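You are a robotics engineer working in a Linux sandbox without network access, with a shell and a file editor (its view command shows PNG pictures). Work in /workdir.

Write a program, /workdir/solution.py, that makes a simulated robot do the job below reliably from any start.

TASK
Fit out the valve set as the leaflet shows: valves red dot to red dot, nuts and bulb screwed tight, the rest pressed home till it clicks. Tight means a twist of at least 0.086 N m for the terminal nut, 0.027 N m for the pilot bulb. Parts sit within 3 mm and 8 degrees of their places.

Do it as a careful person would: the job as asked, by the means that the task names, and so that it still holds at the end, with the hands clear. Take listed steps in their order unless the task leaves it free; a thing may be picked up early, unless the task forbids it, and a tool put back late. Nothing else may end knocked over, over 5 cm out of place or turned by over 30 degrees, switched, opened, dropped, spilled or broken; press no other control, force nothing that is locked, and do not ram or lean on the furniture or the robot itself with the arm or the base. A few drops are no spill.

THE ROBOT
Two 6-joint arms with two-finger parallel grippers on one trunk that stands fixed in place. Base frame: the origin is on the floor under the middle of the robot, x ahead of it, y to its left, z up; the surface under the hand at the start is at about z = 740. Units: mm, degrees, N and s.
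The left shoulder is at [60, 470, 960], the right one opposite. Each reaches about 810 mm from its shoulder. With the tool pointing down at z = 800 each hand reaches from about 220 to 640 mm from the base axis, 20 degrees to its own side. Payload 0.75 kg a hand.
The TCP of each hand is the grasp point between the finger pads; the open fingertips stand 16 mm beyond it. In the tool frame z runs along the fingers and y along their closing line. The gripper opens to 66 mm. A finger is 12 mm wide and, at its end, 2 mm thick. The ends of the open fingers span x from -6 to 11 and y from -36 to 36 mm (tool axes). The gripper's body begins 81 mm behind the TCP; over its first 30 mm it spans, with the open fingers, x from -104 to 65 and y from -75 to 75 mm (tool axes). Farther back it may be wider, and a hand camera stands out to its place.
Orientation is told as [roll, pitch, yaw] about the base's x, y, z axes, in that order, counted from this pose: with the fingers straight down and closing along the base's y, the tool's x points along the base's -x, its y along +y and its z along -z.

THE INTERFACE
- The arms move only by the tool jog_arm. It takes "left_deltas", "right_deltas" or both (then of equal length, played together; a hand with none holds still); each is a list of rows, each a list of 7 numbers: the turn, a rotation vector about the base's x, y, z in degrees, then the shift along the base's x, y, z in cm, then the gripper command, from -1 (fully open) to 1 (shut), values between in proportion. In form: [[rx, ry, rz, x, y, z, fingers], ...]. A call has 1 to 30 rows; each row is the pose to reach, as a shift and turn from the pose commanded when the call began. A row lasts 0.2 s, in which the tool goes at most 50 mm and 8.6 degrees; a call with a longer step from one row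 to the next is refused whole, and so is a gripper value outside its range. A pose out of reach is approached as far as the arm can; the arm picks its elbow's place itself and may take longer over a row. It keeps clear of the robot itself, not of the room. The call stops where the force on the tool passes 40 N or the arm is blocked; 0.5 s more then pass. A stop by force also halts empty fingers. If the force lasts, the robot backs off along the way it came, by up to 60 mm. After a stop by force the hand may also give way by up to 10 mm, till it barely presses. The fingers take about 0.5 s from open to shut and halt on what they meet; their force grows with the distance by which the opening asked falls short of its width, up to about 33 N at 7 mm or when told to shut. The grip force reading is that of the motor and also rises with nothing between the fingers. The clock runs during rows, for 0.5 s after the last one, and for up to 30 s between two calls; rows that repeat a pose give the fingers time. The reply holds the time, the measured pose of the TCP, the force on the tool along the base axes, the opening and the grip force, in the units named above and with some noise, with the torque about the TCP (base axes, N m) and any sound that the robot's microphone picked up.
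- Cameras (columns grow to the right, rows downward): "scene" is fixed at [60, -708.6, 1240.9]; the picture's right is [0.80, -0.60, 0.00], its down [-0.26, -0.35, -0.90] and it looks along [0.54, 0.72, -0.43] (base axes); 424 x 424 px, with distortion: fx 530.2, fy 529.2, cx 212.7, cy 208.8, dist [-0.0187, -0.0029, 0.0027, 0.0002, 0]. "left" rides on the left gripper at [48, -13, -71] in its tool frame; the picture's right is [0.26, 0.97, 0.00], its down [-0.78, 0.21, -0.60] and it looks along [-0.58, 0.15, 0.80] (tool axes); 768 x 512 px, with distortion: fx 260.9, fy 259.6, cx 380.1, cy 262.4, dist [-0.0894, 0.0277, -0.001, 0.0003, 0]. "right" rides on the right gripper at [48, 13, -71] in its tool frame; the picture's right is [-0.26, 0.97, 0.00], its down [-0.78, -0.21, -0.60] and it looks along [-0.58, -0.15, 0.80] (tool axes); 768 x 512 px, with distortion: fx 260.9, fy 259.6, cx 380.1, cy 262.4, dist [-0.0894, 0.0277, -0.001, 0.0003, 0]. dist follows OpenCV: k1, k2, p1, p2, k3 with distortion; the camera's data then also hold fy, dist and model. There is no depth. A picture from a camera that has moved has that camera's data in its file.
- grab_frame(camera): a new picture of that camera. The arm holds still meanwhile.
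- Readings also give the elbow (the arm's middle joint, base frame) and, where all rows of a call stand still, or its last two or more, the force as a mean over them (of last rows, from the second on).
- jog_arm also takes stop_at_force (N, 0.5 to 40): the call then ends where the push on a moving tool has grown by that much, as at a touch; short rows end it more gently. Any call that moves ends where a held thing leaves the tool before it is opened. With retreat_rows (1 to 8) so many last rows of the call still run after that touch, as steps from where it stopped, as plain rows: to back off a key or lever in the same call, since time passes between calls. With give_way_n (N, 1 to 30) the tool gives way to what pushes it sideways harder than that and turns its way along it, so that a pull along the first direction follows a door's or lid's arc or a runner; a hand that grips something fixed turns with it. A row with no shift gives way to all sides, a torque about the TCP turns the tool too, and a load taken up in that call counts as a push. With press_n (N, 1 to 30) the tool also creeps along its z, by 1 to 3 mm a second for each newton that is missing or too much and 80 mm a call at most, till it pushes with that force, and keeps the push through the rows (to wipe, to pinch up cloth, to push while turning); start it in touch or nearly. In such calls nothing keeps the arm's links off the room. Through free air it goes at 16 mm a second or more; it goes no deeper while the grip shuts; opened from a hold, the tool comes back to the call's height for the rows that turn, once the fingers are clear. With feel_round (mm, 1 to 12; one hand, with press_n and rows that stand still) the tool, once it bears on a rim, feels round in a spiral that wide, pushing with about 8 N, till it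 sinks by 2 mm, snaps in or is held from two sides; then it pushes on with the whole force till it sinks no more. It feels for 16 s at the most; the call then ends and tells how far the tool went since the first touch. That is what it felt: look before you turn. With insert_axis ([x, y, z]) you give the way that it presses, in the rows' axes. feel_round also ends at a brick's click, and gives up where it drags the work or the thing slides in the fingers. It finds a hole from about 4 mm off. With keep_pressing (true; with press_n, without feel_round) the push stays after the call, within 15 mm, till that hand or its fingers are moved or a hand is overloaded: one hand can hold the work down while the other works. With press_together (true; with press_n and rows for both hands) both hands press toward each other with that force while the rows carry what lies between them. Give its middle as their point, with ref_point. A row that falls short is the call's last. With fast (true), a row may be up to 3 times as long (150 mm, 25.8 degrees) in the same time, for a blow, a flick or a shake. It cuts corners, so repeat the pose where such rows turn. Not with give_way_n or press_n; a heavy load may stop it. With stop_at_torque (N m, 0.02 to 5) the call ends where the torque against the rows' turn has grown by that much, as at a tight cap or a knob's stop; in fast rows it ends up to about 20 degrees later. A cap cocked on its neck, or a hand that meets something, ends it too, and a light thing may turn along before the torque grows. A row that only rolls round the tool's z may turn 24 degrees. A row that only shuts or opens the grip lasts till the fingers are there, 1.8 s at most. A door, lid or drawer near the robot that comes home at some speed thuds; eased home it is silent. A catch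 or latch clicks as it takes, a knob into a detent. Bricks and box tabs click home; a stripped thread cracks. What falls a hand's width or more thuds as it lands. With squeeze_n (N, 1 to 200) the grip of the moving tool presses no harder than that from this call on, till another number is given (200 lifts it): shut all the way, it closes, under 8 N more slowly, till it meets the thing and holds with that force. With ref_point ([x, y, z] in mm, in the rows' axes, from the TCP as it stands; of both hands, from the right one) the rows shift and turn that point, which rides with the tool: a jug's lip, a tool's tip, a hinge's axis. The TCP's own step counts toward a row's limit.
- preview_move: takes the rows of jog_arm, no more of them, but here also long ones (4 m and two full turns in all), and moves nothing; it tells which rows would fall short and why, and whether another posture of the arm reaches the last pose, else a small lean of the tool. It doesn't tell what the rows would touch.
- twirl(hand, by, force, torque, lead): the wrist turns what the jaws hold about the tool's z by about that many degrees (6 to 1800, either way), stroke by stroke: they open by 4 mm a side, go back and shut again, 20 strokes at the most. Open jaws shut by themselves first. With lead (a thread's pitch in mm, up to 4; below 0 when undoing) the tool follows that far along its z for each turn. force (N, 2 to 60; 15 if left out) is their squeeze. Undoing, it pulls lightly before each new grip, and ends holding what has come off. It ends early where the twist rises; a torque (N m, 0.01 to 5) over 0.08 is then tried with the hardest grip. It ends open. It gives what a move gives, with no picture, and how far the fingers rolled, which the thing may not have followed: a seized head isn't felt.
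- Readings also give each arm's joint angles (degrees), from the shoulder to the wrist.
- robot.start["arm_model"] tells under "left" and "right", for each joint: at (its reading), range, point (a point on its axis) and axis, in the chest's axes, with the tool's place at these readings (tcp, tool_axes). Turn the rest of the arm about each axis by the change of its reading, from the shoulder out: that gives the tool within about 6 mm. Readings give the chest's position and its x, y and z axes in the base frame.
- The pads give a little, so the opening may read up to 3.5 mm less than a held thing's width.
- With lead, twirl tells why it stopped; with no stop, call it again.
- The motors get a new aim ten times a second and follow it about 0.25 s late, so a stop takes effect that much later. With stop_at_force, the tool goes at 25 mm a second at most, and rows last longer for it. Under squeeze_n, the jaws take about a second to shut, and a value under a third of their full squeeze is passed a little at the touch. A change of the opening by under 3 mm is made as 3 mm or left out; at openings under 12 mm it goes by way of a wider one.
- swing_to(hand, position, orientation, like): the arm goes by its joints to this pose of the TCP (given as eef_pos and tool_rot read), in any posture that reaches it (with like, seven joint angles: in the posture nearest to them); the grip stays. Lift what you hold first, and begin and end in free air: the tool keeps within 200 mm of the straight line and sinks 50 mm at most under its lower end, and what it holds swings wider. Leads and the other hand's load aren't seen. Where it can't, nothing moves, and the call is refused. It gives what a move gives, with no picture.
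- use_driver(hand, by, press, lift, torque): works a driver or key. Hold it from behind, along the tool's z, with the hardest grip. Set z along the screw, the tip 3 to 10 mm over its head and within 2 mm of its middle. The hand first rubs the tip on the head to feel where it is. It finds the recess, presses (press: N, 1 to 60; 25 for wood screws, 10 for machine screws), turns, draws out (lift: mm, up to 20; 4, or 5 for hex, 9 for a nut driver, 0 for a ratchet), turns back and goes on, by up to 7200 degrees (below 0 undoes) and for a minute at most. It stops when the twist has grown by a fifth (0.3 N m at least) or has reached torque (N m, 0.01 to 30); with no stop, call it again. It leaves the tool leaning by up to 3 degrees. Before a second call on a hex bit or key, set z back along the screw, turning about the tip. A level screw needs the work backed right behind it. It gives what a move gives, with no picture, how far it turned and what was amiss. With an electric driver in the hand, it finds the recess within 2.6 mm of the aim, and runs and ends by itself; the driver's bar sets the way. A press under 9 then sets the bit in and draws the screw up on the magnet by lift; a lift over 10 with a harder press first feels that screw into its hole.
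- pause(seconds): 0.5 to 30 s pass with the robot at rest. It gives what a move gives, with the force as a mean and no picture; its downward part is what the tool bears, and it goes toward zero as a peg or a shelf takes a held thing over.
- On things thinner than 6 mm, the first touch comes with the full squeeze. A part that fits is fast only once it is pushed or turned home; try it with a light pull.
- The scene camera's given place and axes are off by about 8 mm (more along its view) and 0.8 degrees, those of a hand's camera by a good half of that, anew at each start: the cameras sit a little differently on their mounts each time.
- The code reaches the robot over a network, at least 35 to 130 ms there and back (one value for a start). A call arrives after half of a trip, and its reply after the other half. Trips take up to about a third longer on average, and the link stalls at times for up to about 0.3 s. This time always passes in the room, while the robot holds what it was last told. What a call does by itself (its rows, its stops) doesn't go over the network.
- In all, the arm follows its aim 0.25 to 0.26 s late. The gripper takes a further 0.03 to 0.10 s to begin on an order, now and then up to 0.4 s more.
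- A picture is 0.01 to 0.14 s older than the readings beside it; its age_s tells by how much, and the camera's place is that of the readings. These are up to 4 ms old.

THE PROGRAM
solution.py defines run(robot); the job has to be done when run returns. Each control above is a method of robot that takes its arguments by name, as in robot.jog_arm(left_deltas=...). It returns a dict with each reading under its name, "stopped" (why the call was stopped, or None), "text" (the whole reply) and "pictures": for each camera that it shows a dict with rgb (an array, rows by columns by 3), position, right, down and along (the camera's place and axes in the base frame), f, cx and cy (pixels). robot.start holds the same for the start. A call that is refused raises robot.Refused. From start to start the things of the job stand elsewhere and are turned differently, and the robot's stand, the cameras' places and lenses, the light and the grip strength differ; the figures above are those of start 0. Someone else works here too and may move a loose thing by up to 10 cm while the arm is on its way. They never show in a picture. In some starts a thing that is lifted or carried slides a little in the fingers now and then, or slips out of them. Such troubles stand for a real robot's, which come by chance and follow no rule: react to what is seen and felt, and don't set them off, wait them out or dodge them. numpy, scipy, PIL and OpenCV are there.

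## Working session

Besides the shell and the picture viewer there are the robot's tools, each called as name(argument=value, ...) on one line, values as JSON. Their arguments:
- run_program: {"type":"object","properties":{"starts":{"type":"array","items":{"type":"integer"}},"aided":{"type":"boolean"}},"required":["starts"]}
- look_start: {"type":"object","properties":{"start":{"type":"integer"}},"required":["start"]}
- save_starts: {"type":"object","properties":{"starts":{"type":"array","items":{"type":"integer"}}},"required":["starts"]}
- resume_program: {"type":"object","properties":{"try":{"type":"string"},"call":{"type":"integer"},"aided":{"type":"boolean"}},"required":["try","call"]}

Start 0 reads:
time: 0.0
left_eef_pos: [337.0, 105.0, 970.2]
left_tool_rot: [1.1, 0.8, -0.2]
left_ft_force: [-0.4, -0.3, -1.4]
left_wrist_torque: [-0.01, -0.01, -0.01]
left_grip_width: 66.0
left_grasp_force: 0.0
left_joint angles: [52.8, 21.8, 0.0, 77.2, 0.0, 82.4, 52.5]
left_elbow: [161.0, 336.8, 1217.1]
right_eef_pos: [369.8, -193.4, 1019.9]
right_tool_rot: [-0.8, 1.0, 0.2]
right_ft_force: [-0.3, 0.1, 0.3]
right_wrist_torque: [-0.04, 0.02, -0.01]
right_grip_width: 66.0
right_grasp_force: 0.0
right_joint angles: [41.7, 12.0, 0.0, 82.1, 0.1, 87.2, 41.5]
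right_elbow: [150.1, -390.1, 1241.0]
chest position: [-0.0, -0.2, 960.0]
chest axes: [[1.0, -0.0002, 0.0], [0.0002, 1.0, 0.0], [0.0, 0.0, 1.0]]
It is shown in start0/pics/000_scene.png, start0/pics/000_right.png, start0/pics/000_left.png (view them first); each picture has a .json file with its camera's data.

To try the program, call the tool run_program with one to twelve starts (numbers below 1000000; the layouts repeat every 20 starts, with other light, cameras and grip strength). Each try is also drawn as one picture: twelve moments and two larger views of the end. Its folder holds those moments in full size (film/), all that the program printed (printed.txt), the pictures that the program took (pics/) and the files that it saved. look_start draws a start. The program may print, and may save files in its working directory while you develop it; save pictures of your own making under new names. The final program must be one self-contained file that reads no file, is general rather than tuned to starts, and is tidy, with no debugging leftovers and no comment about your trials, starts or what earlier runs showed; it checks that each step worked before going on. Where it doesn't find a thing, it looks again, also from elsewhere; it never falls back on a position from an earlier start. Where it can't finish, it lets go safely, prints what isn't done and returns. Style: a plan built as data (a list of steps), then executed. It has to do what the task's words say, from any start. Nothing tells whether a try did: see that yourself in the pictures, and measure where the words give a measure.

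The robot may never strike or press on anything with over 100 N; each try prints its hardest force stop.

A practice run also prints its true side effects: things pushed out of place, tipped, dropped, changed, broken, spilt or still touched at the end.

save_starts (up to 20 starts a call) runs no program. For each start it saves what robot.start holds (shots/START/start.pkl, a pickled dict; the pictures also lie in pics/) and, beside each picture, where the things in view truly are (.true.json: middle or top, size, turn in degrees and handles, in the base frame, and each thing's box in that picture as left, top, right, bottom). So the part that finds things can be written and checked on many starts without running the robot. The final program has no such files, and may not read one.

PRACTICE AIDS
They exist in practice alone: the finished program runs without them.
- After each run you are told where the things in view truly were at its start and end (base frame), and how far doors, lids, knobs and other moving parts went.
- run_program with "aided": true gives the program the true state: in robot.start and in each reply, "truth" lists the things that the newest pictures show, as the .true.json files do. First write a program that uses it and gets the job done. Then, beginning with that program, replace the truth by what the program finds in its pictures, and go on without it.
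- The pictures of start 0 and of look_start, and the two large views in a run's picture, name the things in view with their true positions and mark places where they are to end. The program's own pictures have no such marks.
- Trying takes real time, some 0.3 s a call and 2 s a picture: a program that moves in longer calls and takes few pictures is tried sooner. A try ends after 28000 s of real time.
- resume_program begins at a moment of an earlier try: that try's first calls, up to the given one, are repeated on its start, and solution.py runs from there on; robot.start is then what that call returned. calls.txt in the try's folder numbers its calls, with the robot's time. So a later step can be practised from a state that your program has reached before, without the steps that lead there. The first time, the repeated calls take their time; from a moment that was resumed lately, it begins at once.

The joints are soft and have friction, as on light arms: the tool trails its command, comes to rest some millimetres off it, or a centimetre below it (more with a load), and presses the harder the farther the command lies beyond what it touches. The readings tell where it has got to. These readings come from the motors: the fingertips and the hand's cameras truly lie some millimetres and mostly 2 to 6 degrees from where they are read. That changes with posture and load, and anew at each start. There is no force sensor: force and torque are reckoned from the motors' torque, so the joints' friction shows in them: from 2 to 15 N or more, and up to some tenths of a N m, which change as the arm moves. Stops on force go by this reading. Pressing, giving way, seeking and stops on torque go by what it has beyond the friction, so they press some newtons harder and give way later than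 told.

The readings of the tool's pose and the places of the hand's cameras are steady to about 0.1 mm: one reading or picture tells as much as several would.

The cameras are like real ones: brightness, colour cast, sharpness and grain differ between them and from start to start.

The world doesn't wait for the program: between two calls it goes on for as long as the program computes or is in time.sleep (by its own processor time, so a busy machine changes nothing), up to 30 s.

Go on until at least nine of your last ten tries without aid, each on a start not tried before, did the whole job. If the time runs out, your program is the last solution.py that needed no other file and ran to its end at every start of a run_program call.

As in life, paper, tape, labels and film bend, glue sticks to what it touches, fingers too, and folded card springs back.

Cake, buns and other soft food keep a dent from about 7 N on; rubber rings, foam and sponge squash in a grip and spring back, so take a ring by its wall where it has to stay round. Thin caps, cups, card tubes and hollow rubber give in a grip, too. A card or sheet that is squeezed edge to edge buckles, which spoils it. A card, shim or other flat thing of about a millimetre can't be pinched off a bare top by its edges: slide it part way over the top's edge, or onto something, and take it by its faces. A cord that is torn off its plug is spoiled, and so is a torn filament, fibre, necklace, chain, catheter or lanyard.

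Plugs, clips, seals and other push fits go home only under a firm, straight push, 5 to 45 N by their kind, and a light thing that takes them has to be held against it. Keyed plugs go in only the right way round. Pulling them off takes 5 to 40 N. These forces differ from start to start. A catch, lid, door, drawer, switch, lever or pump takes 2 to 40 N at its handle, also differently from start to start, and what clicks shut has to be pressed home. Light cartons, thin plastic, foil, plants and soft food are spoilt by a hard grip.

```bash
cd /workdir; ls -laR . | head -60; cat start0/pics/*.json; nproc; free -g; python3 -V
```

```text
.:
total 16
drwxr-xr-x  4 agent agent 4096 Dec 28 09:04 .
drwxr-xr-x 22 root  root  4096 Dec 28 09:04 ..
drwxr-xr-x  2 agent agent 4096 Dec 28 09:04 pics
drwxr-xr-x  3 agent agent 4096 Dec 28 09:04 start0

./pics:
total 8
drwxr-xr-x 2 agent agent 4096 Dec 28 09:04 .
drwxr-xr-x 4 agent agent 4096 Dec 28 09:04 ..

./start0:
total 12
drwxr-xr-x 3 agent agent 4096 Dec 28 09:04 .
drwxr-xr-x 4 agent agent 4096 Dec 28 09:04 ..
drwxr-xr-x 2 agent agent 4096 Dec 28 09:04 pics

./start0/pics:
total 1400
drwxr-xr-x 2 agent agent   4096 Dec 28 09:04 .
drwxr-xr-x 3 agent agent   4096 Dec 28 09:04 ..
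-rw-r--r-- 1 agent agent    271 Jan  1  1970 000_left.json
-rw-r--r-- 1 agent agent 583872 Jan  1  1970 000_left.png
-rw-r--r-- 1 agent agent    275 Jan  1  1970 000_right.json
-rw-r--r-- 1 agent agent 542434 Jan  1  1970 000_right.png
-rw-r--r-- 1 agent agent    274 Jan  1  1970 000_scene.json
-rw-r--r-- 1 agent agent 280876 Jan  1  1970 000_scene.png
{"position": [289.7, 91.5, 1041.4], "right": [-0.2523, 0.9675, 0.0202], "down": [0.785, 0.1924, 0.5888], "along": [0.5658, 0.1645, -0.808], "f": 260.9, "cx": 380.1, "cy": 262.4, "fy": 259.6, "dist": [-0.0894, 0.0277, -0.001, 0.0003, 0], "model": "radial", "age_s": 0.033}{"position": [323.7, -180.0, 1091.4], "right": [0.2523, 0.9674, -0.0197], "down": [0.787, -0.1934, 0.5859], "along": [0.563, -0.1633, -0.8102], "f": 260.9, "cx": 380.1, "cy": 262.4, "fy": 259.6, "dist": [-0.0894, 0.0277, -0.001, 0.0003, 0], "model": "radial", "age_s": 0.039}{"position": [60.0, -708.6, 1240.9], "right": [0.8032, -0.5957, 0.0], "down": [-0.2574, -0.347, -0.9018], "along": [0.5372, 0.7244, -0.4321], "f": 530.2, "cx": 212.7, "cy": 208.8, "fy": 529.2, "dist": [-0.0187, -0.0029, 0.0027, 0.0002, 0], "model": "radial", "age_s": 0.022}2
               total        used        free      shared  buff/cache   available
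Mem:               3           0           3           0           0           3
Swap:              0           0           0
Python 3.13.15
```

View /workdir/start0/pics/000_scene.png

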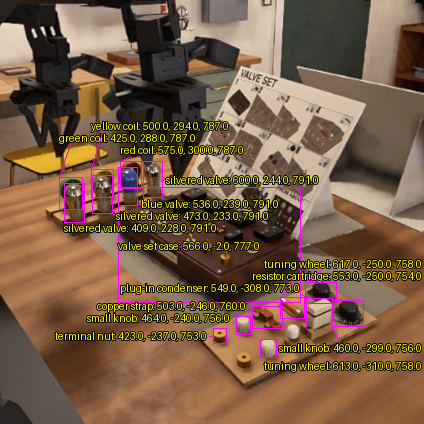

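View /workdir/start0/pics/000_right.png

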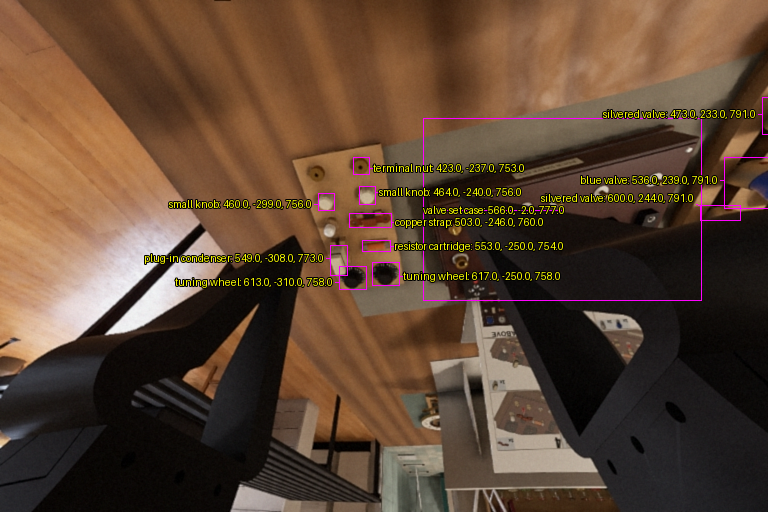

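View /workdir/start0/pics/000_left.png

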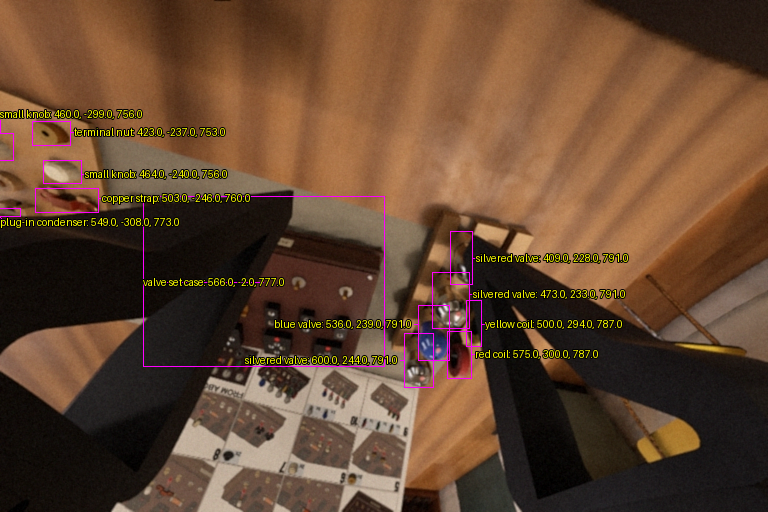

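save_starts(starts=[0,1,2,3,4,5,6,7,8,9,10,11,12,13,14,15,16,17,18,19])

```text
shots/0: start.pkl, pics/000_scene.true.json, pics/000_right.true.json, pics/000_left.true.json
shots/1: start.pkl, pics/000_scene.true.json, pics/000_right.true.json, pics/000_left.true.json
shots/2: start.pkl, pics/000_scene.true.json, pics/000_right.true.json, pics/000_left.true.json
shots/3: start.pkl, pics/000_scene.true.json, pics/000_right.true.json, pics/000_left.true.json
shots/4: start.pkl, pics/000_scene.true.json, pics/000_right.true.json, pics/000_left.true.json
shots/5: start.pkl, pics/000_scene.true.json, pics/000_right.true.json, pics/000_left.true.json
shots/6: start.pkl, pics/000_scene.true.json, pics/000_right.true.json, pics/000_left.true.json
shots/7: start.pkl, pics/000_scene.true.json, pics/000_right.true.json, pics/000_left.true.json
shots/8: start.pkl, pics/000_scene.true.json, pics/000_right.true.json, pics/000_left.true.json
shots/9: start.pkl, pics/000_scene.true.json, pics/000_right.true.json, pics/000_left.true.json
shots/10: start.pkl, pics/000_scene.true.json, pics/000_right.true.json, pics/000_left.true.json
shots/11: start.pkl, pics/000_scene.true.json, pics/000_right.true.json, pics/000_left.true.json
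shots/12: start.pkl, pics/000_scene.true.json, pics/000_right.true.json, pics/000_left.true.json
shots/13: start.pkl, pics/000_scene.true.json, pics/000_right.true.json, pics/000_left.true.json
shots/14: start.pkl, pics/000_scene.true.json, pics/000_right.true.json, pics/000_left.true.json
shots/15: start.pkl, pics/000_scene.true.json, pics/000_right.true.json, pics/000_left.true.json
shots/16: start.pkl, pics/000_scene.true.json, pics/000_right.true.json, pics/000_left.true.json
shots/17: start.pkl, pics/000_scene.true.json, pics/000_right.true.json, pics/000_left.true.json
shots/18: start.pkl, pics/000_scene.true.json, pics/000_right.true.json, pics/000_left.true.json
shots/19: start.pkl, pics/000_scene.true.json, pics/000_right.true.json, pics/000_left.true.json
```

```bash
cd /workdir; ls -la shots/0 shots/0/pics; for f in shots/0/pics/*.true.json; do echo $f; python3 -c "
import json,sys
d=json.load(open('$f'))
print(type(d))
for x in (d if isinstance(d,list) else d.items()): print(x)
"; done; python3 -c "
import pickle
d=pickle.load(open('shots/0/start.pkl','rb'))
for k,v in d.items():
    if k=='pictures':
        for c,p in v.items(): print(c,{a:(b if a!='rgb' else b.shape) for a,b in p.items()})
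    else: print(k,':',v)
"; pip list 2>/dev/null; which gcc g++ cc clang
```

```text
shots/0:
total 2848
drwxr-xr-x  3 agent agent    4096 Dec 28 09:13 .
drwxr-xr-x 22 agent agent    4096 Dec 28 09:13 ..
drwxr-xr-x  2 agent agent    4096 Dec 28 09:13 pics
-rw-r--r--  1 agent agent 2903587 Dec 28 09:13 start.pkl

shots/0/pics:
total 1428
drwxr-xr-x 2 agent agent   4096 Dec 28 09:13 .
drwxr-xr-x 3 agent agent   4096 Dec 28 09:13 ..
-rw-r--r-- 1 agent agent    271 Jan  1  1970 000_left.json
-rw-r--r-- 1 agent agent 602313 Jan  1  1970 000_left.png
-rw-r--r-- 1 agent agent   2653 Jan  1  1970 000_left.true.json
-rw-r--r-- 1 agent agent    275 Jan  1  1970 000_right.json
-rw-r--r-- 1 agent agent 556001 Jan  1  1970 000_right.png
-rw-r--r-- 1 agent agent   2660 Jan  1  1970 000_right.true.json
-rw-r--r-- 1 agent agent    274 Jan  1  1970 000_scene.json
-rw-r--r-- 1 agent agent 265657 Jan  1  1970 000_scene.png
-rw-r--r-- 1 agent agent   2771 Jan  1  1970 000_scene.true.json
shots/0/pics/000_left.true.json
<class 'dict'>
('time_s', 0.0)
('things', [{'name': 'valve set case', 'centre': [566.0, -2.0, 777.0], 'size': [308.0, 198.0, 75.0], 'yaw': -86.0, 'tilt': 0, 'foot_top_z': [740.0, 815.0], 'box': [143, 196, 384, 366]}, {'name': 'copper strap', 'centre': [503.0, -246.0, 760.0], 'size': [62.0, 16.0, 9.0], 'yaw': -94.0, 'tilt': 0, 'foot_top_z': [756.0, 765.0], 'box': [35, 188, 98, 212]}, {'name': 'silvered valve', 'centre': [473.0, 233.0, 791.0], 'size': [41.0, 41.0, 87.0], 'yaw': -85.0, 'tilt': 0, 'foot_top_z': [748.0, 835.0], 'box': [432, 272, 469, 328]}, {'name': 'silvered valve', 'centre': [600.0, 244.0, 791.0], 'size': [41.0, 41.0, 87.0], 'yaw': -85.0, 'tilt': 0, 'foot_top_z': [748.0, 835.0], 'box': [404, 333, 433, 387]}, {'name': 'silvered valve', 'centre': [409.0, 228.0, 791.0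], 'size': [41.0, 41.0, 87.0], 'yaw': -85.0, 'tilt': 0, 'foot_top_z': [748.0, 835.0], 'box': [450, 231, 472, 284]}, {'name': 'blue valve', 'centre': [536.0, 239.0, 791.0], 'size': [41.0, 41.0, 87.0], 'yaw': -85.0, 'tilt': 0, 'foot_top_z': [748.0, 835.0], 'box': [418, 305, 449, 360]}, {'name': 'red coil', 'centre': [575.0, 300.0, 787.0], 'size': [15.0, 50.0, 78.0], 'yaw': -85.0, 'tilt': 0, 'foot_top_z': [748.0, 825.0], 'box': [447, 331, 471, 378]}, {'name': 'green coil', 'centre': [425.0, 288.0, 787.0], 'size': [15.0, 50.0, 78.0], 'yaw': -85.0, 'tilt': 0, 'foot_top_z': [748.0, 825.0]}, {'name': 'yellow coil', 'centre': [500.0, 294.0, 787.0], 'size': [15.0, 50.0, 78.0], 'yaw': -85.0, 'tilt': 0, 'foot_top_z': [748.0, 825.0], 'box': [466, 300, 481, 346]}, {'name': 'plug-in condenser', 'centre': [549.0, -308.0, 773.0], 'size': [16.0, 34.0, 46.0], 'yaw': -94.0, 'tilt': 0, 'foot_top_z': [750.0, 796.0], 'box': [-13, 208, 20, 216]}, {'name': 'resistor cartridge', 'centre': [553.0, -250.0, 754.0], 'size': [42.0, 12.0, 12.0], 'yaw': -94.0, 'tilt': 5, 'foot_top_z': [748.0, 760.0]}, {'name': 'tuning wheel', 'centre': [617.0, -250.0, 758.0], 'size': [48.0, 48.0, 20.0], 'yaw': -94.0, 'tilt': 0, 'foot_top_z': [748.0, 768.0]}, {'name': 'tuning wheel', 'centre': [613.0, -310.0, 758.0], 'size': [48.0, 48.0, 20.0], 'yaw': -94.0, 'tilt': 0, 'foot_top_z': [748.0, 768.0]}, {'name': 'small knob', 'centre': [464.0, -240.0, 756.0], 'size': [21.0, 21.0, 17.0], 'yaw': -94.0, 'tilt': 0, 'foot_top_z': [748.0, 765.0], 'box': [43, 160, 81, 183]}, {'name': 'small knob', 'centre': [460.0, -299.0, 756.0], 'size': [21.0, 21.0, 17.0], 'yaw': -94.0, 'tilt': 0, 'foot_top_z': [748.0, 765.0], 'box': [-34, 133, 13, 160]}, {'name': 'terminal nut', 'centre': [423.0, -237.0, 753.0], 'size': [19.0, 19.0, 11.0], 'yaw':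 -94.0, 'tilt': 0, 'foot_top_z': [748.0, 759.0], 'box': [32, 121, 70, 145]}])
shots/0/pics/000_right.true.json
<class 'dict'>
('time_s', 0.0)
('things', [{'name': 'valve set case', 'centre': [566.0, -2.0, 777.0], 'size': [308.0, 198.0, 75.0], 'yaw': -86.0, 'tilt': 0, 'foot_top_z': [740.0, 815.0], 'box': [423, 118, 701, 300]}, {'name': 'copper strap', 'centre': [503.0, -246.0, 760.0], 'size': [62.0, 16.0, 9.0], 'yaw': -94.0, 'tilt': 0, 'foot_top_z': [756.0, 765.0], 'box': [349, 213, 391, 227]}, {'name': 'silvered valve', 'centre': [473.0, 233.0, 791.0], 'size': [41.0, 41.0, 87.0], 'yaw': -85.0, 'tilt': 0, 'foot_top_z': [748.0, 835.0], 'box': [762, 97, 800, 134]}, {'name': 'silvered valve', 'centre': [600.0, 244.0, 791.0], 'size': [41.0, 41.0, 87.0], 'yaw': -85.0, 'tilt': 0, 'foot_top_z': [748.0, 835.0], 'box': [700, 205, 740, 220]}, {'name': 'silvered valve', 'centre': [409.0, 228.0, 791.0], 'size': [41.0, 41.0, 87.0], 'yaw': -85.0, 'tilt': 0, 'foot_top_z': [748.0, 835.0]}, {'name': 'blue valve', 'centre': [536.0, 239.0, 791.0], 'size': [41.0, 41.0, 87.0], 'yaw': -85.0, 'tilt': 0, 'foot_top_z': [748.0, 835.0], 'box': [724, 157, 792, 208]}, {'name': 'red coil', 'centre': [575.0, 300.0, 787.0], 'size': [15.0, 50.0, 78.0], 'yaw': -85.0, 'tilt': 0, 'foot_top_z': [748.0, 825.0]}, {'name': 'green coil', 'centre': [425.0, 288.0, 787.0], 'size': [15.0, 50.0, 78.0], 'yaw': -85.0, 'tilt': 0, 'foot_top_z': [748.0, 825.0]}, {'name': 'yellow coil', 'centre': [500.0, 294.0, 787.0], 'size': [15.0, 50.0, 78.0], 'yaw': -85.0, 'tilt': 0, 'foot_top_z': [748.0, 825.0]}, {'name': 'plug-in condenser', 'centre': [549.0, -308.0, 773.0], 'size': [16.0, 34.0, 46.0], 'yaw': -94.0, 'tilt': 0, 'foot_top_z': [750.0, 796.0], 'box': [330, 245, 347, 275]}, {'name': 'resistor cartridge', 'centre': [553.0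, -250.0, 754.0], 'size': [42.0, 12.0, 12.0], 'yaw': -94.0, 'tilt': 5, 'foot_top_z': [748.0, 760.0], 'box': [362, 240, 390, 251]}, {'name': 'tuning wheel', 'centre': [617.0, -250.0, 758.0], 'size': [48.0, 48.0, 20.0], 'yaw': -94.0, 'tilt': 0, 'foot_top_z': [748.0, 768.0], 'box': [372, 262, 399, 285]}, {'name': 'tuning wheel', 'centre': [613.0, -310.0, 758.0], 'size': [48.0, 48.0, 20.0], 'yaw': -94.0, 'tilt': 0, 'foot_top_z': [748.0, 768.0], 'box': [339, 266, 366, 289]}, {'name': 'small knob', 'centre': [464.0, -240.0, 756.0], 'size': [21.0, 21.0, 17.0], 'yaw': -94.0, 'tilt': 0, 'foot_top_z': [748.0, 765.0], 'box': [359, 186, 375, 204]}, {'name': 'small knob', 'centre': [460.0, -299.0, 756.0], 'size': [21.0, 21.0, 17.0], 'yaw': -94.0, 'tilt': 0, 'foot_top_z': [748.0, 765.0], 'box': [318, 193, 334, 210]}, {'name': 'terminal nut', 'centre': [423.0, -237.0, 753.0], 'size': [19.0, 19.0, 11.0], 'yaw': -94.0, 'tilt': 0, 'foot_top_z': [748.0, 759.0], 'box': [353, 157, 369, 174]}])
shots/0/pics/000_scene.true.json
<class 'dict'>
('time_s', 0.0)
('things', [{'name': 'valve set case', 'centre': [566.0, -2.0, 777.0], 'size': [308.0, 198.0, 75.0], 'yaw': -86.0, 'tilt': 0, 'foot_top_z': [740.0, 815.0], 'box': [118, 187, 300, 302]}, {'name': 'copper strap', 'centre': [503.0, -246.0, 760.0], 'size': [62.0, 16.0, 9.0], 'yaw': -94.0, 'tilt': 0, 'foot_top_z': [756.0, 765.0], 'box': [252, 306, 282, 328]}, {'name': 'silvered valve', 'centre': [473.0, 233.0, 791.0], 'size': [41.0, 41.0, 87.0], 'yaw': -85.0, 'tilt': 0, 'foot_top_z': [748.0, 835.0], 'box': [92, 175, 112, 213]}, {'name': 'silvered valve', 'centre': [600.0, 244.0, 791.0], 'size': [41.0, 41.0, 87.0], 'yaw': -85.0, 'tilt': 0, 'foot_top_z': [748.0, 835.0], 'box': [143, 161, 162, 197]}, {'name': 'silvered valve', 'centre': [409.0, 228.0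, 791.0], 'size': [41.0, 41.0, 87.0], 'yaw': -85.0, 'tilt': 0, 'foot_top_z': [748.0, 835.0], 'box': [64, 183, 84, 222]}, {'name': 'blue valve', 'centre': [536.0, 239.0, 791.0], 'size': [41.0, 41.0, 87.0], 'yaw': -85.0, 'tilt': 0, 'foot_top_z': [748.0, 835.0], 'box': [118, 167, 137, 205]}, {'name': 'red coil', 'centre': [575.0, 300.0, 787.0], 'size': [15.0, 50.0, 78.0], 'yaw': -85.0, 'tilt': 0, 'foot_top_z': [748.0, 825.0], 'box': [120, 161, 141, 188]}, {'name': 'green coil', 'centre': [425.0, 288.0, 787.0], 'size': [15.0, 50.0, 78.0], 'yaw': -85.0, 'tilt': 0, 'foot_top_z': [748.0, 825.0], 'box': [59, 177, 82, 209]}, {'name': 'yellow coil', 'centre': [500.0, 294.0, 787.0], 'size': [15.0, 50.0, 78.0], 'yaw': -85.0, 'tilt': 0, 'foot_top_z': [748.0, 825.0], 'box': [91, 169, 113, 197]}, {'name': 'plug-in condenser', 'centre': [549.0, -308.0, 773.0], 'size': [16.0, 34.0, 46.0], 'yaw': -94.0, 'tilt': 0, 'foot_top_z': [750.0, 796.0], 'box': [306, 298, 332, 329]}, {'name': 'resistor cartridge', 'centre': [553.0, -250.0, 754.0], 'size': [42.0, 12.0, 12.0], 'yaw': -94.0, 'tilt': 5, 'foot_top_z': [748.0, 760.0], 'box': [280, 297, 304, 318]}, {'name': 'tuning wheel', 'centre': [617.0, -250.0, 758.0], 'size': [48.0, 48.0, 20.0], 'yaw': -94.0, 'tilt': 0, 'foot_top_z': [748.0, 768.0], 'box': [305, 282, 336, 303]}, {'name': 'tuning wheel', 'centre': [613.0, -310.0, 758.0], 'size': [48.0, 48.0, 20.0], 'yaw': -94.0, 'tilt': 0, 'foot_top_z': [748.0, 768.0], 'box': [332, 300, 363, 326]}, {'name': 'small knob', 'centre': [464.0, -240.0, 756.0], 'size': [21.0, 21.0, 17.0], 'yaw': -94.0, 'tilt': 0, 'foot_top_z': [748.0, 765.0], 'box': [236, 316, 250, 334]}, {'name': 'small knob', 'centre': [460.0, -299.0, 756.0], 'size': [21.0, 21.0, 17.0], 'yaw': -94.0, 'tilt': 0, 'foot_top_z': [748.0, 765.0],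 'box': [260, 339, 276, 357]}, {'name': 'terminal nut', 'centre': [423.0, -237.0, 753.0], 'size': [19.0, 19.0, 11.0], 'yaw': -94.0, 'tilt': 0, 'foot_top_z': [748.0, 759.0], 'box': [213, 328, 226, 343]}])
stopped : None
text : time: 0.0
left_eef_pos: [337.0, 105.0, 970.2]
left_tool_rot: [1.1, 0.8, -0.2]
left_ft_force: [-0.4, -0.3, -1.4]
left_wrist_torque: [-0.01, -0.01, -0.01]
left_grip_width: 66.0
left_grasp_force: 0.0
left_joint angles: [52.8, 21.8, 0.0, 77.2, 0.0, 82.4, 52.5]
left_elbow: [161.0, 336.8, 1217.1]
right_eef_pos: [369.8, -193.4, 1019.9]
right_tool_rot: [-0.8, 1.0, 0.2]
right_ft_force: [-0.3, 0.1, 0.3]
right_wrist_torque: [-0.04, 0.02, -0.01]
right_grip_width: 66.0
right_grasp_force: 0.0
right_joint angles: [41.7, 12.0, 0.0, 82.1, 0.1, 87.2, 41.5]
right_elbow: [150.1, -390.1, 1241.0]
chest position: [-0.0, -0.2, 960.0]
chest axes: [[1.0, -0.0002, 0.0], [0.0002, 1.0, 0.0], [0.0, 0.0, 1.0]]
time : 0.0
left_eef_pos : [337.0, 105.0, 970.2]
left_tool_rot : [1.1, 0.8, -0.2]
left_ft_force : [-0.4, -0.3, -1.4]
left_wrist_torque : [-0.01, -0.01, -0.01]
left_grip_width : 66.0
left_grasp_force : 0.0
left_joint angles : [52.8, 21.8, 0.0, 77.2, 0.0, 82.4, 52.5]
left_elbow : [161.0, 336.8, 1217.1]
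right_eef_pos : [369.8, -193.4, 1019.9]
right_tool_rot : [-0.8, 1.0, 0.2]
right_ft_force : [-0.3, 0.1, 0.3]
right_wrist_torque : [-0.04, 0.02, -0.01]
right_grip_width : 66.0
right_grasp_force : 0.0
right_joint angles : [41.7, 12.0, 0.0, 82.1, 0.1, 87.2, 41.5]
right_elbow : [150.1, -390.1, 1241.0]
chest position : [-0.0, -0.2, 960.0]
chest axes : [[1.0, -0.0002, 0.0], [0.0002, 1.0, 0.0], [0.0, 0.0, 1.0]]
scene {'position': array([  60. , -708.6, 1240.9]), 'right': array([ 0.8032, -0.5957,  0.    ]), 'down': array([-0.2574, -0.347 , -0.9018]), 'along': array([ 0.5372,  0.7244, -0.4321]), 'f': 530.2, 'cx': 212.7, 'cy': 208.8, 'fy': 529.2, 'dist': array([-0.0187, -0.0029,  0.0027,  0.0002,  0.    ]), 'model': 'radial', 'age_s': 0.022, 'rgb': (424, 424, 3)}
right {'position': array([ 323.7, -180. , 1091.4]), 'right': array([ 0.2523,  0.9674, -0.0197]), 'down': array([ 0.787 , -0.1934,  0.5859]), 'along': array([ 0.563 , -0.1633, -0.8102]), 'f': 260.9, 'cx': 380.1, 'cy': 262.4, 'fy': 259.6, 'dist': array([-0.0894,  0.0277, -0.001 ,  0.0003,  0.    ]), 'model': 'radial', 'age_s': 0.039, 'rgb': (512, 768, 3)}
left {'position': array([ 289.7,   91.5, 1041.4]), 'right': array([-0.2523,  0.9675,  0.0202]), 'down': array([0.785 , 0.1924, 0.5888]), 'along': array([ 0.5658,  0.1645, -0.808 ]), 'f': 260.9, 'cx': 380.1, 'cy': 262.4, 'fy': 259.6, 'dist': array([-0.0894,  0.0277, -0.001 ,  0.0003,  0.    ]), 'model': 'radial', 'age_s': 0.033, 'rgb': (512, 768, 3)}
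arm_model : {'left': {'at': [52.8, 21.75, 0.0, 77.23, 0.02, 82.36, 52.55], 'range': [[-175.0, 175.0], [-104.0, 70.0], [0.0, 0.0], [2.0, 178.0], [-175.0, 175.0], [-105.0, 126.0], [-175.0, 175.0]], 'point': [[60.0, 470.0, -48.0], [60.0, 470.0, 0.0], [60.0, 470.0, 0.0], [160.7, 337.4, 256.6], [280.1, 180.0, 225.3], [339.8, 101.4, 209.7], [338.3, 103.3, 105.0]], 'axis': [[0.0, 0.0, -1.0], [0.7965, 0.6046, 0.0], [0.0, 0.0, 0.0], [0.7965, 0.6046, 0.0], [-0.5972, 0.7868, 0.1562], [0.7965, 0.6046, -0.0003], [0.0144, -0.0186, 0.9997]], 'slides': [False, False, False, False, False, False, False], 'tcp': [337.0, 105.1, 10.0], 'tool_axes': [[-0.9999, 0.0035, 0.0137], [0.0038, 0.9998, 0.0185], [-0.0136, 0.0186, -0.9997]]}, 'right': {'at': [41.73, 11.99, 0.0, 82.13, 0.07, 87.19, 41.46], 'range': [[-175.0, 175.0], [-104.0, 70.0], [0.0, 0.0], [2.0, 178.0], [-175.0, 175.0], [-105.0, 126.0], [-175.0, 175.0]], 'point': [[60.0, -470.0, -48.1], [60.0, -470.0, 0.0], [60.0, -470.0, 0.0], [150.0, -389.8, 281.1], [298.9, -257.0, 266.7], [373.3, -190.6, 259.5], [371.4, -192.1, 154.8]], 'axis': [[0.0, 0.0, 1.0], [-0.6656, 0.7463, 0.0], [0.0, 0.0, 0.0], [-0.6656, 0.7463, 0.0], [0.7444, 0.6639, -0.0719], [-0.6655, 0.7464, 0.0013], [-0.0179, -0.0142, -0.9997]], 'slides': [False, False, False, False, False, False, False], 'tcp': [369.8, -193.4, 59.8], 'tool_axes': [[-0.9998, -0.0036, 0.0171], [-0.0038, 0.9999, -0.0142], [-0.0171, -0.0142, -0.9998]]}}which: no gcc in (/usr/local/sbin:/usr/local/bin:/usr/sbin:/usr/bin:/sbin:/bin)
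which: no g++ in (/usr/local/sbin:/usr/local/bin:/usr/sbin:/usr/bin:/sbin:/bin)
which: no cc in (/usr/local/sbin:/usr/local/bin:/usr/sbin:/usr/bin:/sbin:/bin)
which: no clang in (/usr/local/sbin:/usr/local/bin:/usr/sbin:/usr/bin:/sbin:/bin)
```

```bash
cd /workdir; python3 -c "
import numpy, scipy, PIL, cv2
print(numpy.__version__, scipy.__version__, PIL.__version__, cv2.__version__)
import pkgutil
print([m.name for m in pkgutil.iter_modules() if 'site-packages' in str(m.module_finder)])
"; python3 - <<'E'
import json,glob
for s in range(20):
    seen={}
    for c in ['scene','left','right']:
        d=json.load(open(f'/workdir/shots/{s}/pics/000_{c}.true.json'))
        for t in d['things']:
            seen[(t['name'],tuple(t['centre']))]=t
    print(s, len(seen))
    if s<5:
        for k,t in seen.items(): print('   ',t['name'],t['centre'],t['size'],t['yaw'],t['tilt'],t['foot_top_z'],[ (a,b) for a,b in t.items() if a not in('name','centre','size','yaw','tilt','foot_top_z','box')])
    else:
        print('   ',[(t['name'],t['centre'],t['yaw']) for t in seen.values() if t['name'] in ('valve set case','copper strap','blue valve')])
E
python3 - <<'E'
from PIL import Image
W=Image.new('RGB',(424*4,424*3))
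for i in range(12):
    W.paste(Image.open(f'/workdir/shots/{i}/pics/000_scene.png'),((i%4)*424,(i//4)*424))
W.save('/workdir/m1.png')
W=Image.new('RGB',(424*4,424*2))
for i in range(8):
    W.paste(Image.open(f'/workdir/shots/{i+12}/pics/000_scene.png'),((i%4)*424,(i//4)*424))
W.save('/workdir/m2.png')
E
```

```text
2.3.5 1.16.1 12.3.0 4.12.0
['OpenGL', 'PIL', 'absl', 'etils', 'fsspec', 'glfw', 'importlib_resources', 'mujoco', 'numpy', 'scipy', 'typing_extensions', 'zipp']
0 16
    valve set case [566.0, -2.0, 777.0] [308.0, 198.0, 75.0] -86.0 0 [740.0, 815.0] []
    copper strap [503.0, -246.0, 760.0] [62.0, 16.0, 9.0] -94.0 0 [756.0, 765.0] []
    silvered valve [473.0, 233.0, 791.0] [41.0, 41.0, 87.0] -85.0 0 [748.0, 835.0] []
    silvered valve [600.0, 244.0, 791.0] [41.0, 41.0, 87.0] -85.0 0 [748.0, 835.0] []
    silvered valve [409.0, 228.0, 791.0] [41.0, 41.0, 87.0] -85.0 0 [748.0, 835.0] []
    blue valve [536.0, 239.0, 791.0] [41.0, 41.0, 87.0] -85.0 0 [748.0, 835.0] []
    red coil [575.0, 300.0, 787.0] [15.0, 50.0, 78.0] -85.0 0 [748.0, 825.0] []
    green coil [425.0, 288.0, 787.0] [15.0, 50.0, 78.0] -85.0 0 [748.0, 825.0] []
    yellow coil [500.0, 294.0, 787.0] [15.0, 50.0, 78.0] -85.0 0 [748.0, 825.0] []
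    plug-in condenser [549.0, -308.0, 773.0] [16.0, 34.0, 46.0] -94.0 0 [750.0, 796.0] []
    resistor cartridge [553.0, -250.0, 754.0] [42.0, 12.0, 12.0] -94.0 5 [748.0, 760.0] []
    tuning wheel [617.0, -250.0, 758.0] [48.0, 48.0, 20.0] -94.0 0 [748.0, 768.0] []
    tuning wheel [613.0, -310.0, 758.0] [48.0, 48.0, 20.0] -94.0 0 [748.0, 768.0] []
    small knob [464.0, -240.0, 756.0] [21.0, 21.0, 17.0] -94.0 0 [748.0, 765.0] []
    small knob [460.0, -299.0, 756.0] [21.0, 21.0, 17.0] -94.0 0 [748.0, 765.0] []
    terminal nut [423.0, -237.0, 753.0] [19.0, 19.0, 11.0] -94.0 0 [748.0, 759.0] []
1 16
    valve set case [573.0, -6.0, 777.0] [308.0, 198.0, 75.0] -91.0 0 [740.0, 815.0] []
    copper strap [512.0, -256.0, 760.0] [62.0, 16.0, 9.0] -80.0 0 [756.0, 765.0] []
    silvered valve [560.0, 259.0, 791.0] [41.0, 41.0, 87.0] -84.0 0 [748.0, 835.0] []
    silvered valve [687.0, 273.0, 791.0] [41.0, 41.0, 87.0] -84.0 0 [748.0, 835.0] []
    silvered valve [496.0, 252.0, 791.0] [41.0, 41.0, 87.0] -84.0 0 [748.0, 835.0] []
    blue valve [623.0, 266.0, 791.0] [41.0, 41.0, 87.0] -84.0 0 [748.0, 835.0] []
    red coil [660.0, 328.0, 787.0] [15.0, 50.0, 78.0] -84.0 0 [748.0, 825.0] []
    green coil [511.0, 312.0, 787.0] [15.0, 50.0, 78.0] -84.0 0 [748.0, 825.0] []
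    yellow coil [585.0, 320.0, 787.0] [15.0, 50.0, 78.0] -84.0 0 [748.0, 825.0] []
    plug-in condenser [571.0, -305.0, 773.0] [16.0, 34.0, 46.0] -80.0 0 [750.0, 796.0] []
    resistor cartridge [560.0, -248.0, 754.0] [42.0, 12.0, 12.0] -80.0 5 [748.0, 760.0] []
    tuning wheel [623.0, -233.0, 758.0] [48.0, 48.0, 20.0] -80.0 0 [748.0, 768.0] []
    tuning wheel [633.0, -293.0, 758.0] [48.0, 48.0, 20.0] -80.0 0 [748.0, 768.0] []
    small knob [471.0, -259.0, 756.0] [21.0, 21.0, 17.0] -80.0 0 [748.0, 765.0] []
    small knob [482.0, -318.0, 756.0] [21.0, 21.0, 17.0] -80.0 0 [748.0, 765.0] []
    terminal nut [431.0, -266.0, 753.0] [19.0, 19.0, 11.0] -80.0 0 [748.0, 759.0] []
2 16
    valve set case [502.0, -97.0, 777.0] [308.0, 198.0, 75.0] -95.0 0 [740.0, 815.0] []
    copper strap [537.0, -327.0, 760.0] [62.0, 16.0, 9.0] -86.0 0 [756.0, 765.0] []
    silvered valve [467.0, 165.0, 791.0] [41.0, 41.0, 87.0] -106.0 0 [748.0, 835.0] []
    silvered valve [590.0, 129.0, 791.0] [41.0, 41.0, 87.0] -106.0 0 [748.0, 835.0] []
    silvered valve [406.0, 183.0, 791.0] [41.0, 41.0, 87.0] -106.0 0 [748.0, 835.0] []
    blue valve [529.0, 147.0, 791.0] [41.0, 41.0, 87.0] -106.0 0 [748.0, 835.0] []
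    red coil [586.0, 191.0, 787.0] [15.0, 50.0, 78.0] -106.0 0 [748.0, 825.0] []
    green coil [442.0, 233.0, 787.0] [15.0, 50.0, 78.0] -106.0 0 [748.0, 825.0] []
    yellow coil [514.0, 212.0, 787.0] [15.0, 50.0, 78.0] -106.0 0 [748.0, 825.0] []
    plug-in condenser [591.0, -381.0, 773.0] [16.0, 34.0, 46.0] -86.0 0 [750.0, 796.0] []
    resistor cartridge [586.0, -324.0, 754.0] [42.0, 12.0, 12.0] -86.0 5 [748.0, 760.0] []
    tuning wheel [650.0, -315.0, 758.0] [48.0, 48.0, 20.0] -86.0 0 [748.0, 768.0] []
    tuning wheel [655.0, -374.0, 758.0] [48.0, 48.0, 20.0] -86.0 0 [748.0, 768.0] []
    small knob [497.0, -327.0, 756.0] [21.0, 21.0, 17.0] -86.0 0 [748.0, 765.0] []
    small knob [501.0, -386.0, 756.0] [21.0, 21.0, 17.0] -86.0 0 [748.0, 765.0] []
    terminal nut [456.0, -330.0, 753.0] [19.0, 19.0, 11.0] -86.0 0 [748.0, 759.0] []
3 16
    valve set case [507.0, -1.0, 777.0] [308.0, 198.0, 75.0] -95.0 0 [740.0, 815.0] []
    copper strap [508.0, -238.0, 760.0] [62.0, 16.0, 9.0] -88.0 0 [756.0, 765.0] []
    silvered valve [471.0, 232.0, 791.0] [41.0, 41.0, 87.0] -97.0 0 [748.0, 835.0] []
    silvered valve [598.0, 216.0, 791.0] [41.0, 41.0, 87.0] -97.0 0 [748.0, 835.0] []
    silvered valve [407.0, 239.0, 791.0] [41.0, 41.0, 87.0] -97.0 0 [748.0, 835.0] []
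    blue valve [535.0, 224.0, 791.0] [41.0, 41.0, 87.0] -97.0 0 [748.0, 835.0] []
    red coil [584.0, 276.0, 787.0] [15.0, 50.0, 78.0] -97.0 0 [748.0, 825.0] []
    green coil [435.0, 294.0, 787.0] [15.0, 50.0, 78.0] -97.0 0 [748.0, 825.0] []
    yellow coil [510.0, 285.0, 787.0] [15.0, 50.0, 78.0] -97.0 0 [748.0, 825.0] []
    plug-in condenser [560.0, -294.0, 773.0] [16.0, 34.0, 46.0] -88.0 0 [750.0, 796.0] []
    resistor cartridge [557.0, -236.0, 754.0] [42.0, 12.0, 12.0] -88.0 5 [748.0, 760.0] []
    tuning wheel [621.0, -230.0, 758.0] [48.0, 48.0, 20.0] -88.0 0 [748.0, 768.0] []
    tuning wheel [624.0, -290.0, 758.0] [48.0, 48.0, 20.0] -88.0 0 [748.0, 768.0] []
    small knob [468.0, -235.0, 756.0] [21.0, 21.0, 17.0] -88.0 0 [748.0, 765.0] []
    small knob [470.0, -295.0, 756.0] [21.0, 21.0, 17.0] -88.0 0 [748.0, 765.0] []
    terminal nut [427.0, -237.0, 753.0] [19.0, 19.0, 11.0] -88.0 0 [748.0, 759.0] []
4 16
    valve set case [483.0, -5.0, 777.0] [308.0, 198.0, 75.0] -97.0 0 [740.0, 815.0] []
    copper strap [559.0, -269.0, 760.0] [62.0, 16.0, 9.0] -78.0 0 [756.0, 765.0] []
    silvered valve [527.0, 233.0, 791.0] [41.0, 41.0, 87.0] -74.0 0 [748.0, 835.0] []
    silvered valve [650.0, 269.0, 791.0] [41.0, 41.0, 87.0] -74.0 0 [748.0, 835.0] []
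    silvered valve [466.0, 215.0, 791.0] [41.0, 41.0, 87.0] -74.0 0 [748.0, 835.0] []
    blue valve [589.0, 251.0, 791.0] [41.0, 41.0, 87.0] -74.0 0 [748.0, 835.0] []
    red coil [614.0, 318.0, 787.0] [15.0, 50.0, 78.0] -74.0 0 [748.0, 825.0] []
    green coil [470.0, 277.0, 787.0] [15.0, 50.0, 78.0] -74.0 0 [748.0, 825.0] []
    yellow coil [542.0, 298.0, 787.0] [15.0, 50.0, 78.0] -74.0 0 [748.0, 825.0] []
    plug-in condenser [620.0, -315.0, 773.0] [16.0, 34.0, 46.0] -78.0 0 [750.0, 796.0] []
    resistor cartridge [608.0, -259.0, 754.0] [42.0, 12.0, 12.0] -78.0 5 [748.0, 760.0] []
    tuning wheel [670.0, -241.0, 758.0] [48.0, 48.0, 20.0] -78.0 0 [748.0, 768.0] []
    tuning wheel [682.0, -300.0, 758.0] [48.0, 48.0, 20.0] -78.0 0 [748.0, 768.0] []
    small knob [519.0, -273.0, 756.0] [21.0, 21.0, 17.0] -78.0 0 [748.0, 765.0] []
    small knob [532.0, -332.0, 756.0] [21.0, 21.0, 17.0] -78.0 0 [748.0, 765.0] []
    terminal nut [479.0, -281.0, 753.0] [19.0, 19.0, 11.0] -78.0 0 [748.0, 759.0] []
5 16
    [('valve set case', [501.0, 2.0, 777.0], -90.0), ('copper strap', [574.0, -264.0, 760.0], -92.0), ('blue valve', [524.0, 257.0, 791.0], -111.0)]
6 16
    [('valve set case', [547.0, 3.0, 777.0], -86.0), ('copper strap', [488.0, -229.0, 760.0], -93.0), ('blue valve', [605.0, 255.0, 791.0], -80.0)]
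7 16
    [('valve set case', [562.0, 6.0, 777.0], -89.0), ('copper strap', [523.0, -273.0, 760.0], -75.0), ('blue valve', [599.0, 275.0, 791.0], -66.0)]
8 16
    [('valve set case', [543.0, 4.0, 777.0], -94.0), ('copper strap', [494.0, -222.0, 760.0], -92.0), ('blue valve', [600.0, 265.0, 791.0], -91.0)]
9 16
    [('valve set case', [498.0, -2.0, 777.0], -87.0), ('copper strap', [526.0, -263.0, 760.0], -114.0), ('blue valve', [555.0, 263.0, 791.0], -99.0)]
10 16
    [('valve set case', [533.0, -1.0, 777.0], -79.0), ('copper strap', [479.0, -254.0, 760.0], -110.0), ('blue valve', [522.0, 261.0, 791.0], -90.0)]
11 16
    [('valve set case', [559.0, -8.0, 777.0], -84.0), ('copper strap', [433.0, -254.0, 760.0], -83.0), ('blue valve', [525.0, 262.0, 791.0], -72.0)]
12 16
    [('valve set case', [557.0, 2.0, 777.0], -92.0), ('copper strap', [471.0, -245.0, 760.0], -86.0), ('blue valve', [520.0, 242.0, 791.0], -78.0)]
13 16
    [('valve set case', [524.0, 8.0, 777.0], -87.0), ('copper strap', [447.0, -240.0, 760.0], -99.0), ('blue valve', [463.0, 234.0, 791.0], -91.0)]
14 16
    [('valve set case', [495.0, 4.0, 777.0], -91.0), ('copper strap', [500.0, -240.0, 760.0], -94.0), ('blue valve', [526.0, 226.0, 791.0], -93.0)]
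15 16
    [('valve set case', [558.0, 8.0, 777.0], -86.0), ('copper strap', [552.0, -248.0, 760.0], -107.0), ('blue valve', [532.0, 249.0, 791.0], -106.0)]
16 16
    [('valve set case', [506.0, -10.0, 777.0], -95.0), ('copper strap', [525.0, -243.0, 760.0], -82.0), ('blue valve', [547.0, 222.0, 791.0], -92.0)]
17 16
    [('valve set case', [575.0, 2.0, 777.0], -83.0), ('copper strap', [557.0, -251.0, 760.0], -80.0), ('blue valve', [534.0, 257.0, 791.0], -116.0)]
18 16
    [('valve set case', [492.0, -3.0, 777.0], -85.0), ('copper strap', [543.0, -251.0, 760.0], -83.0), ('blue valve', [537.0, 226.0, 791.0], -86.0)]
19 16
    [('valve set case', [489.0, 5.0, 777.0], -88.0), ('copper strap', [472.0, -248.0, 760.0], -77.0), ('blue valve', [557.0, 258.0, 791.0], -92.0)]
```

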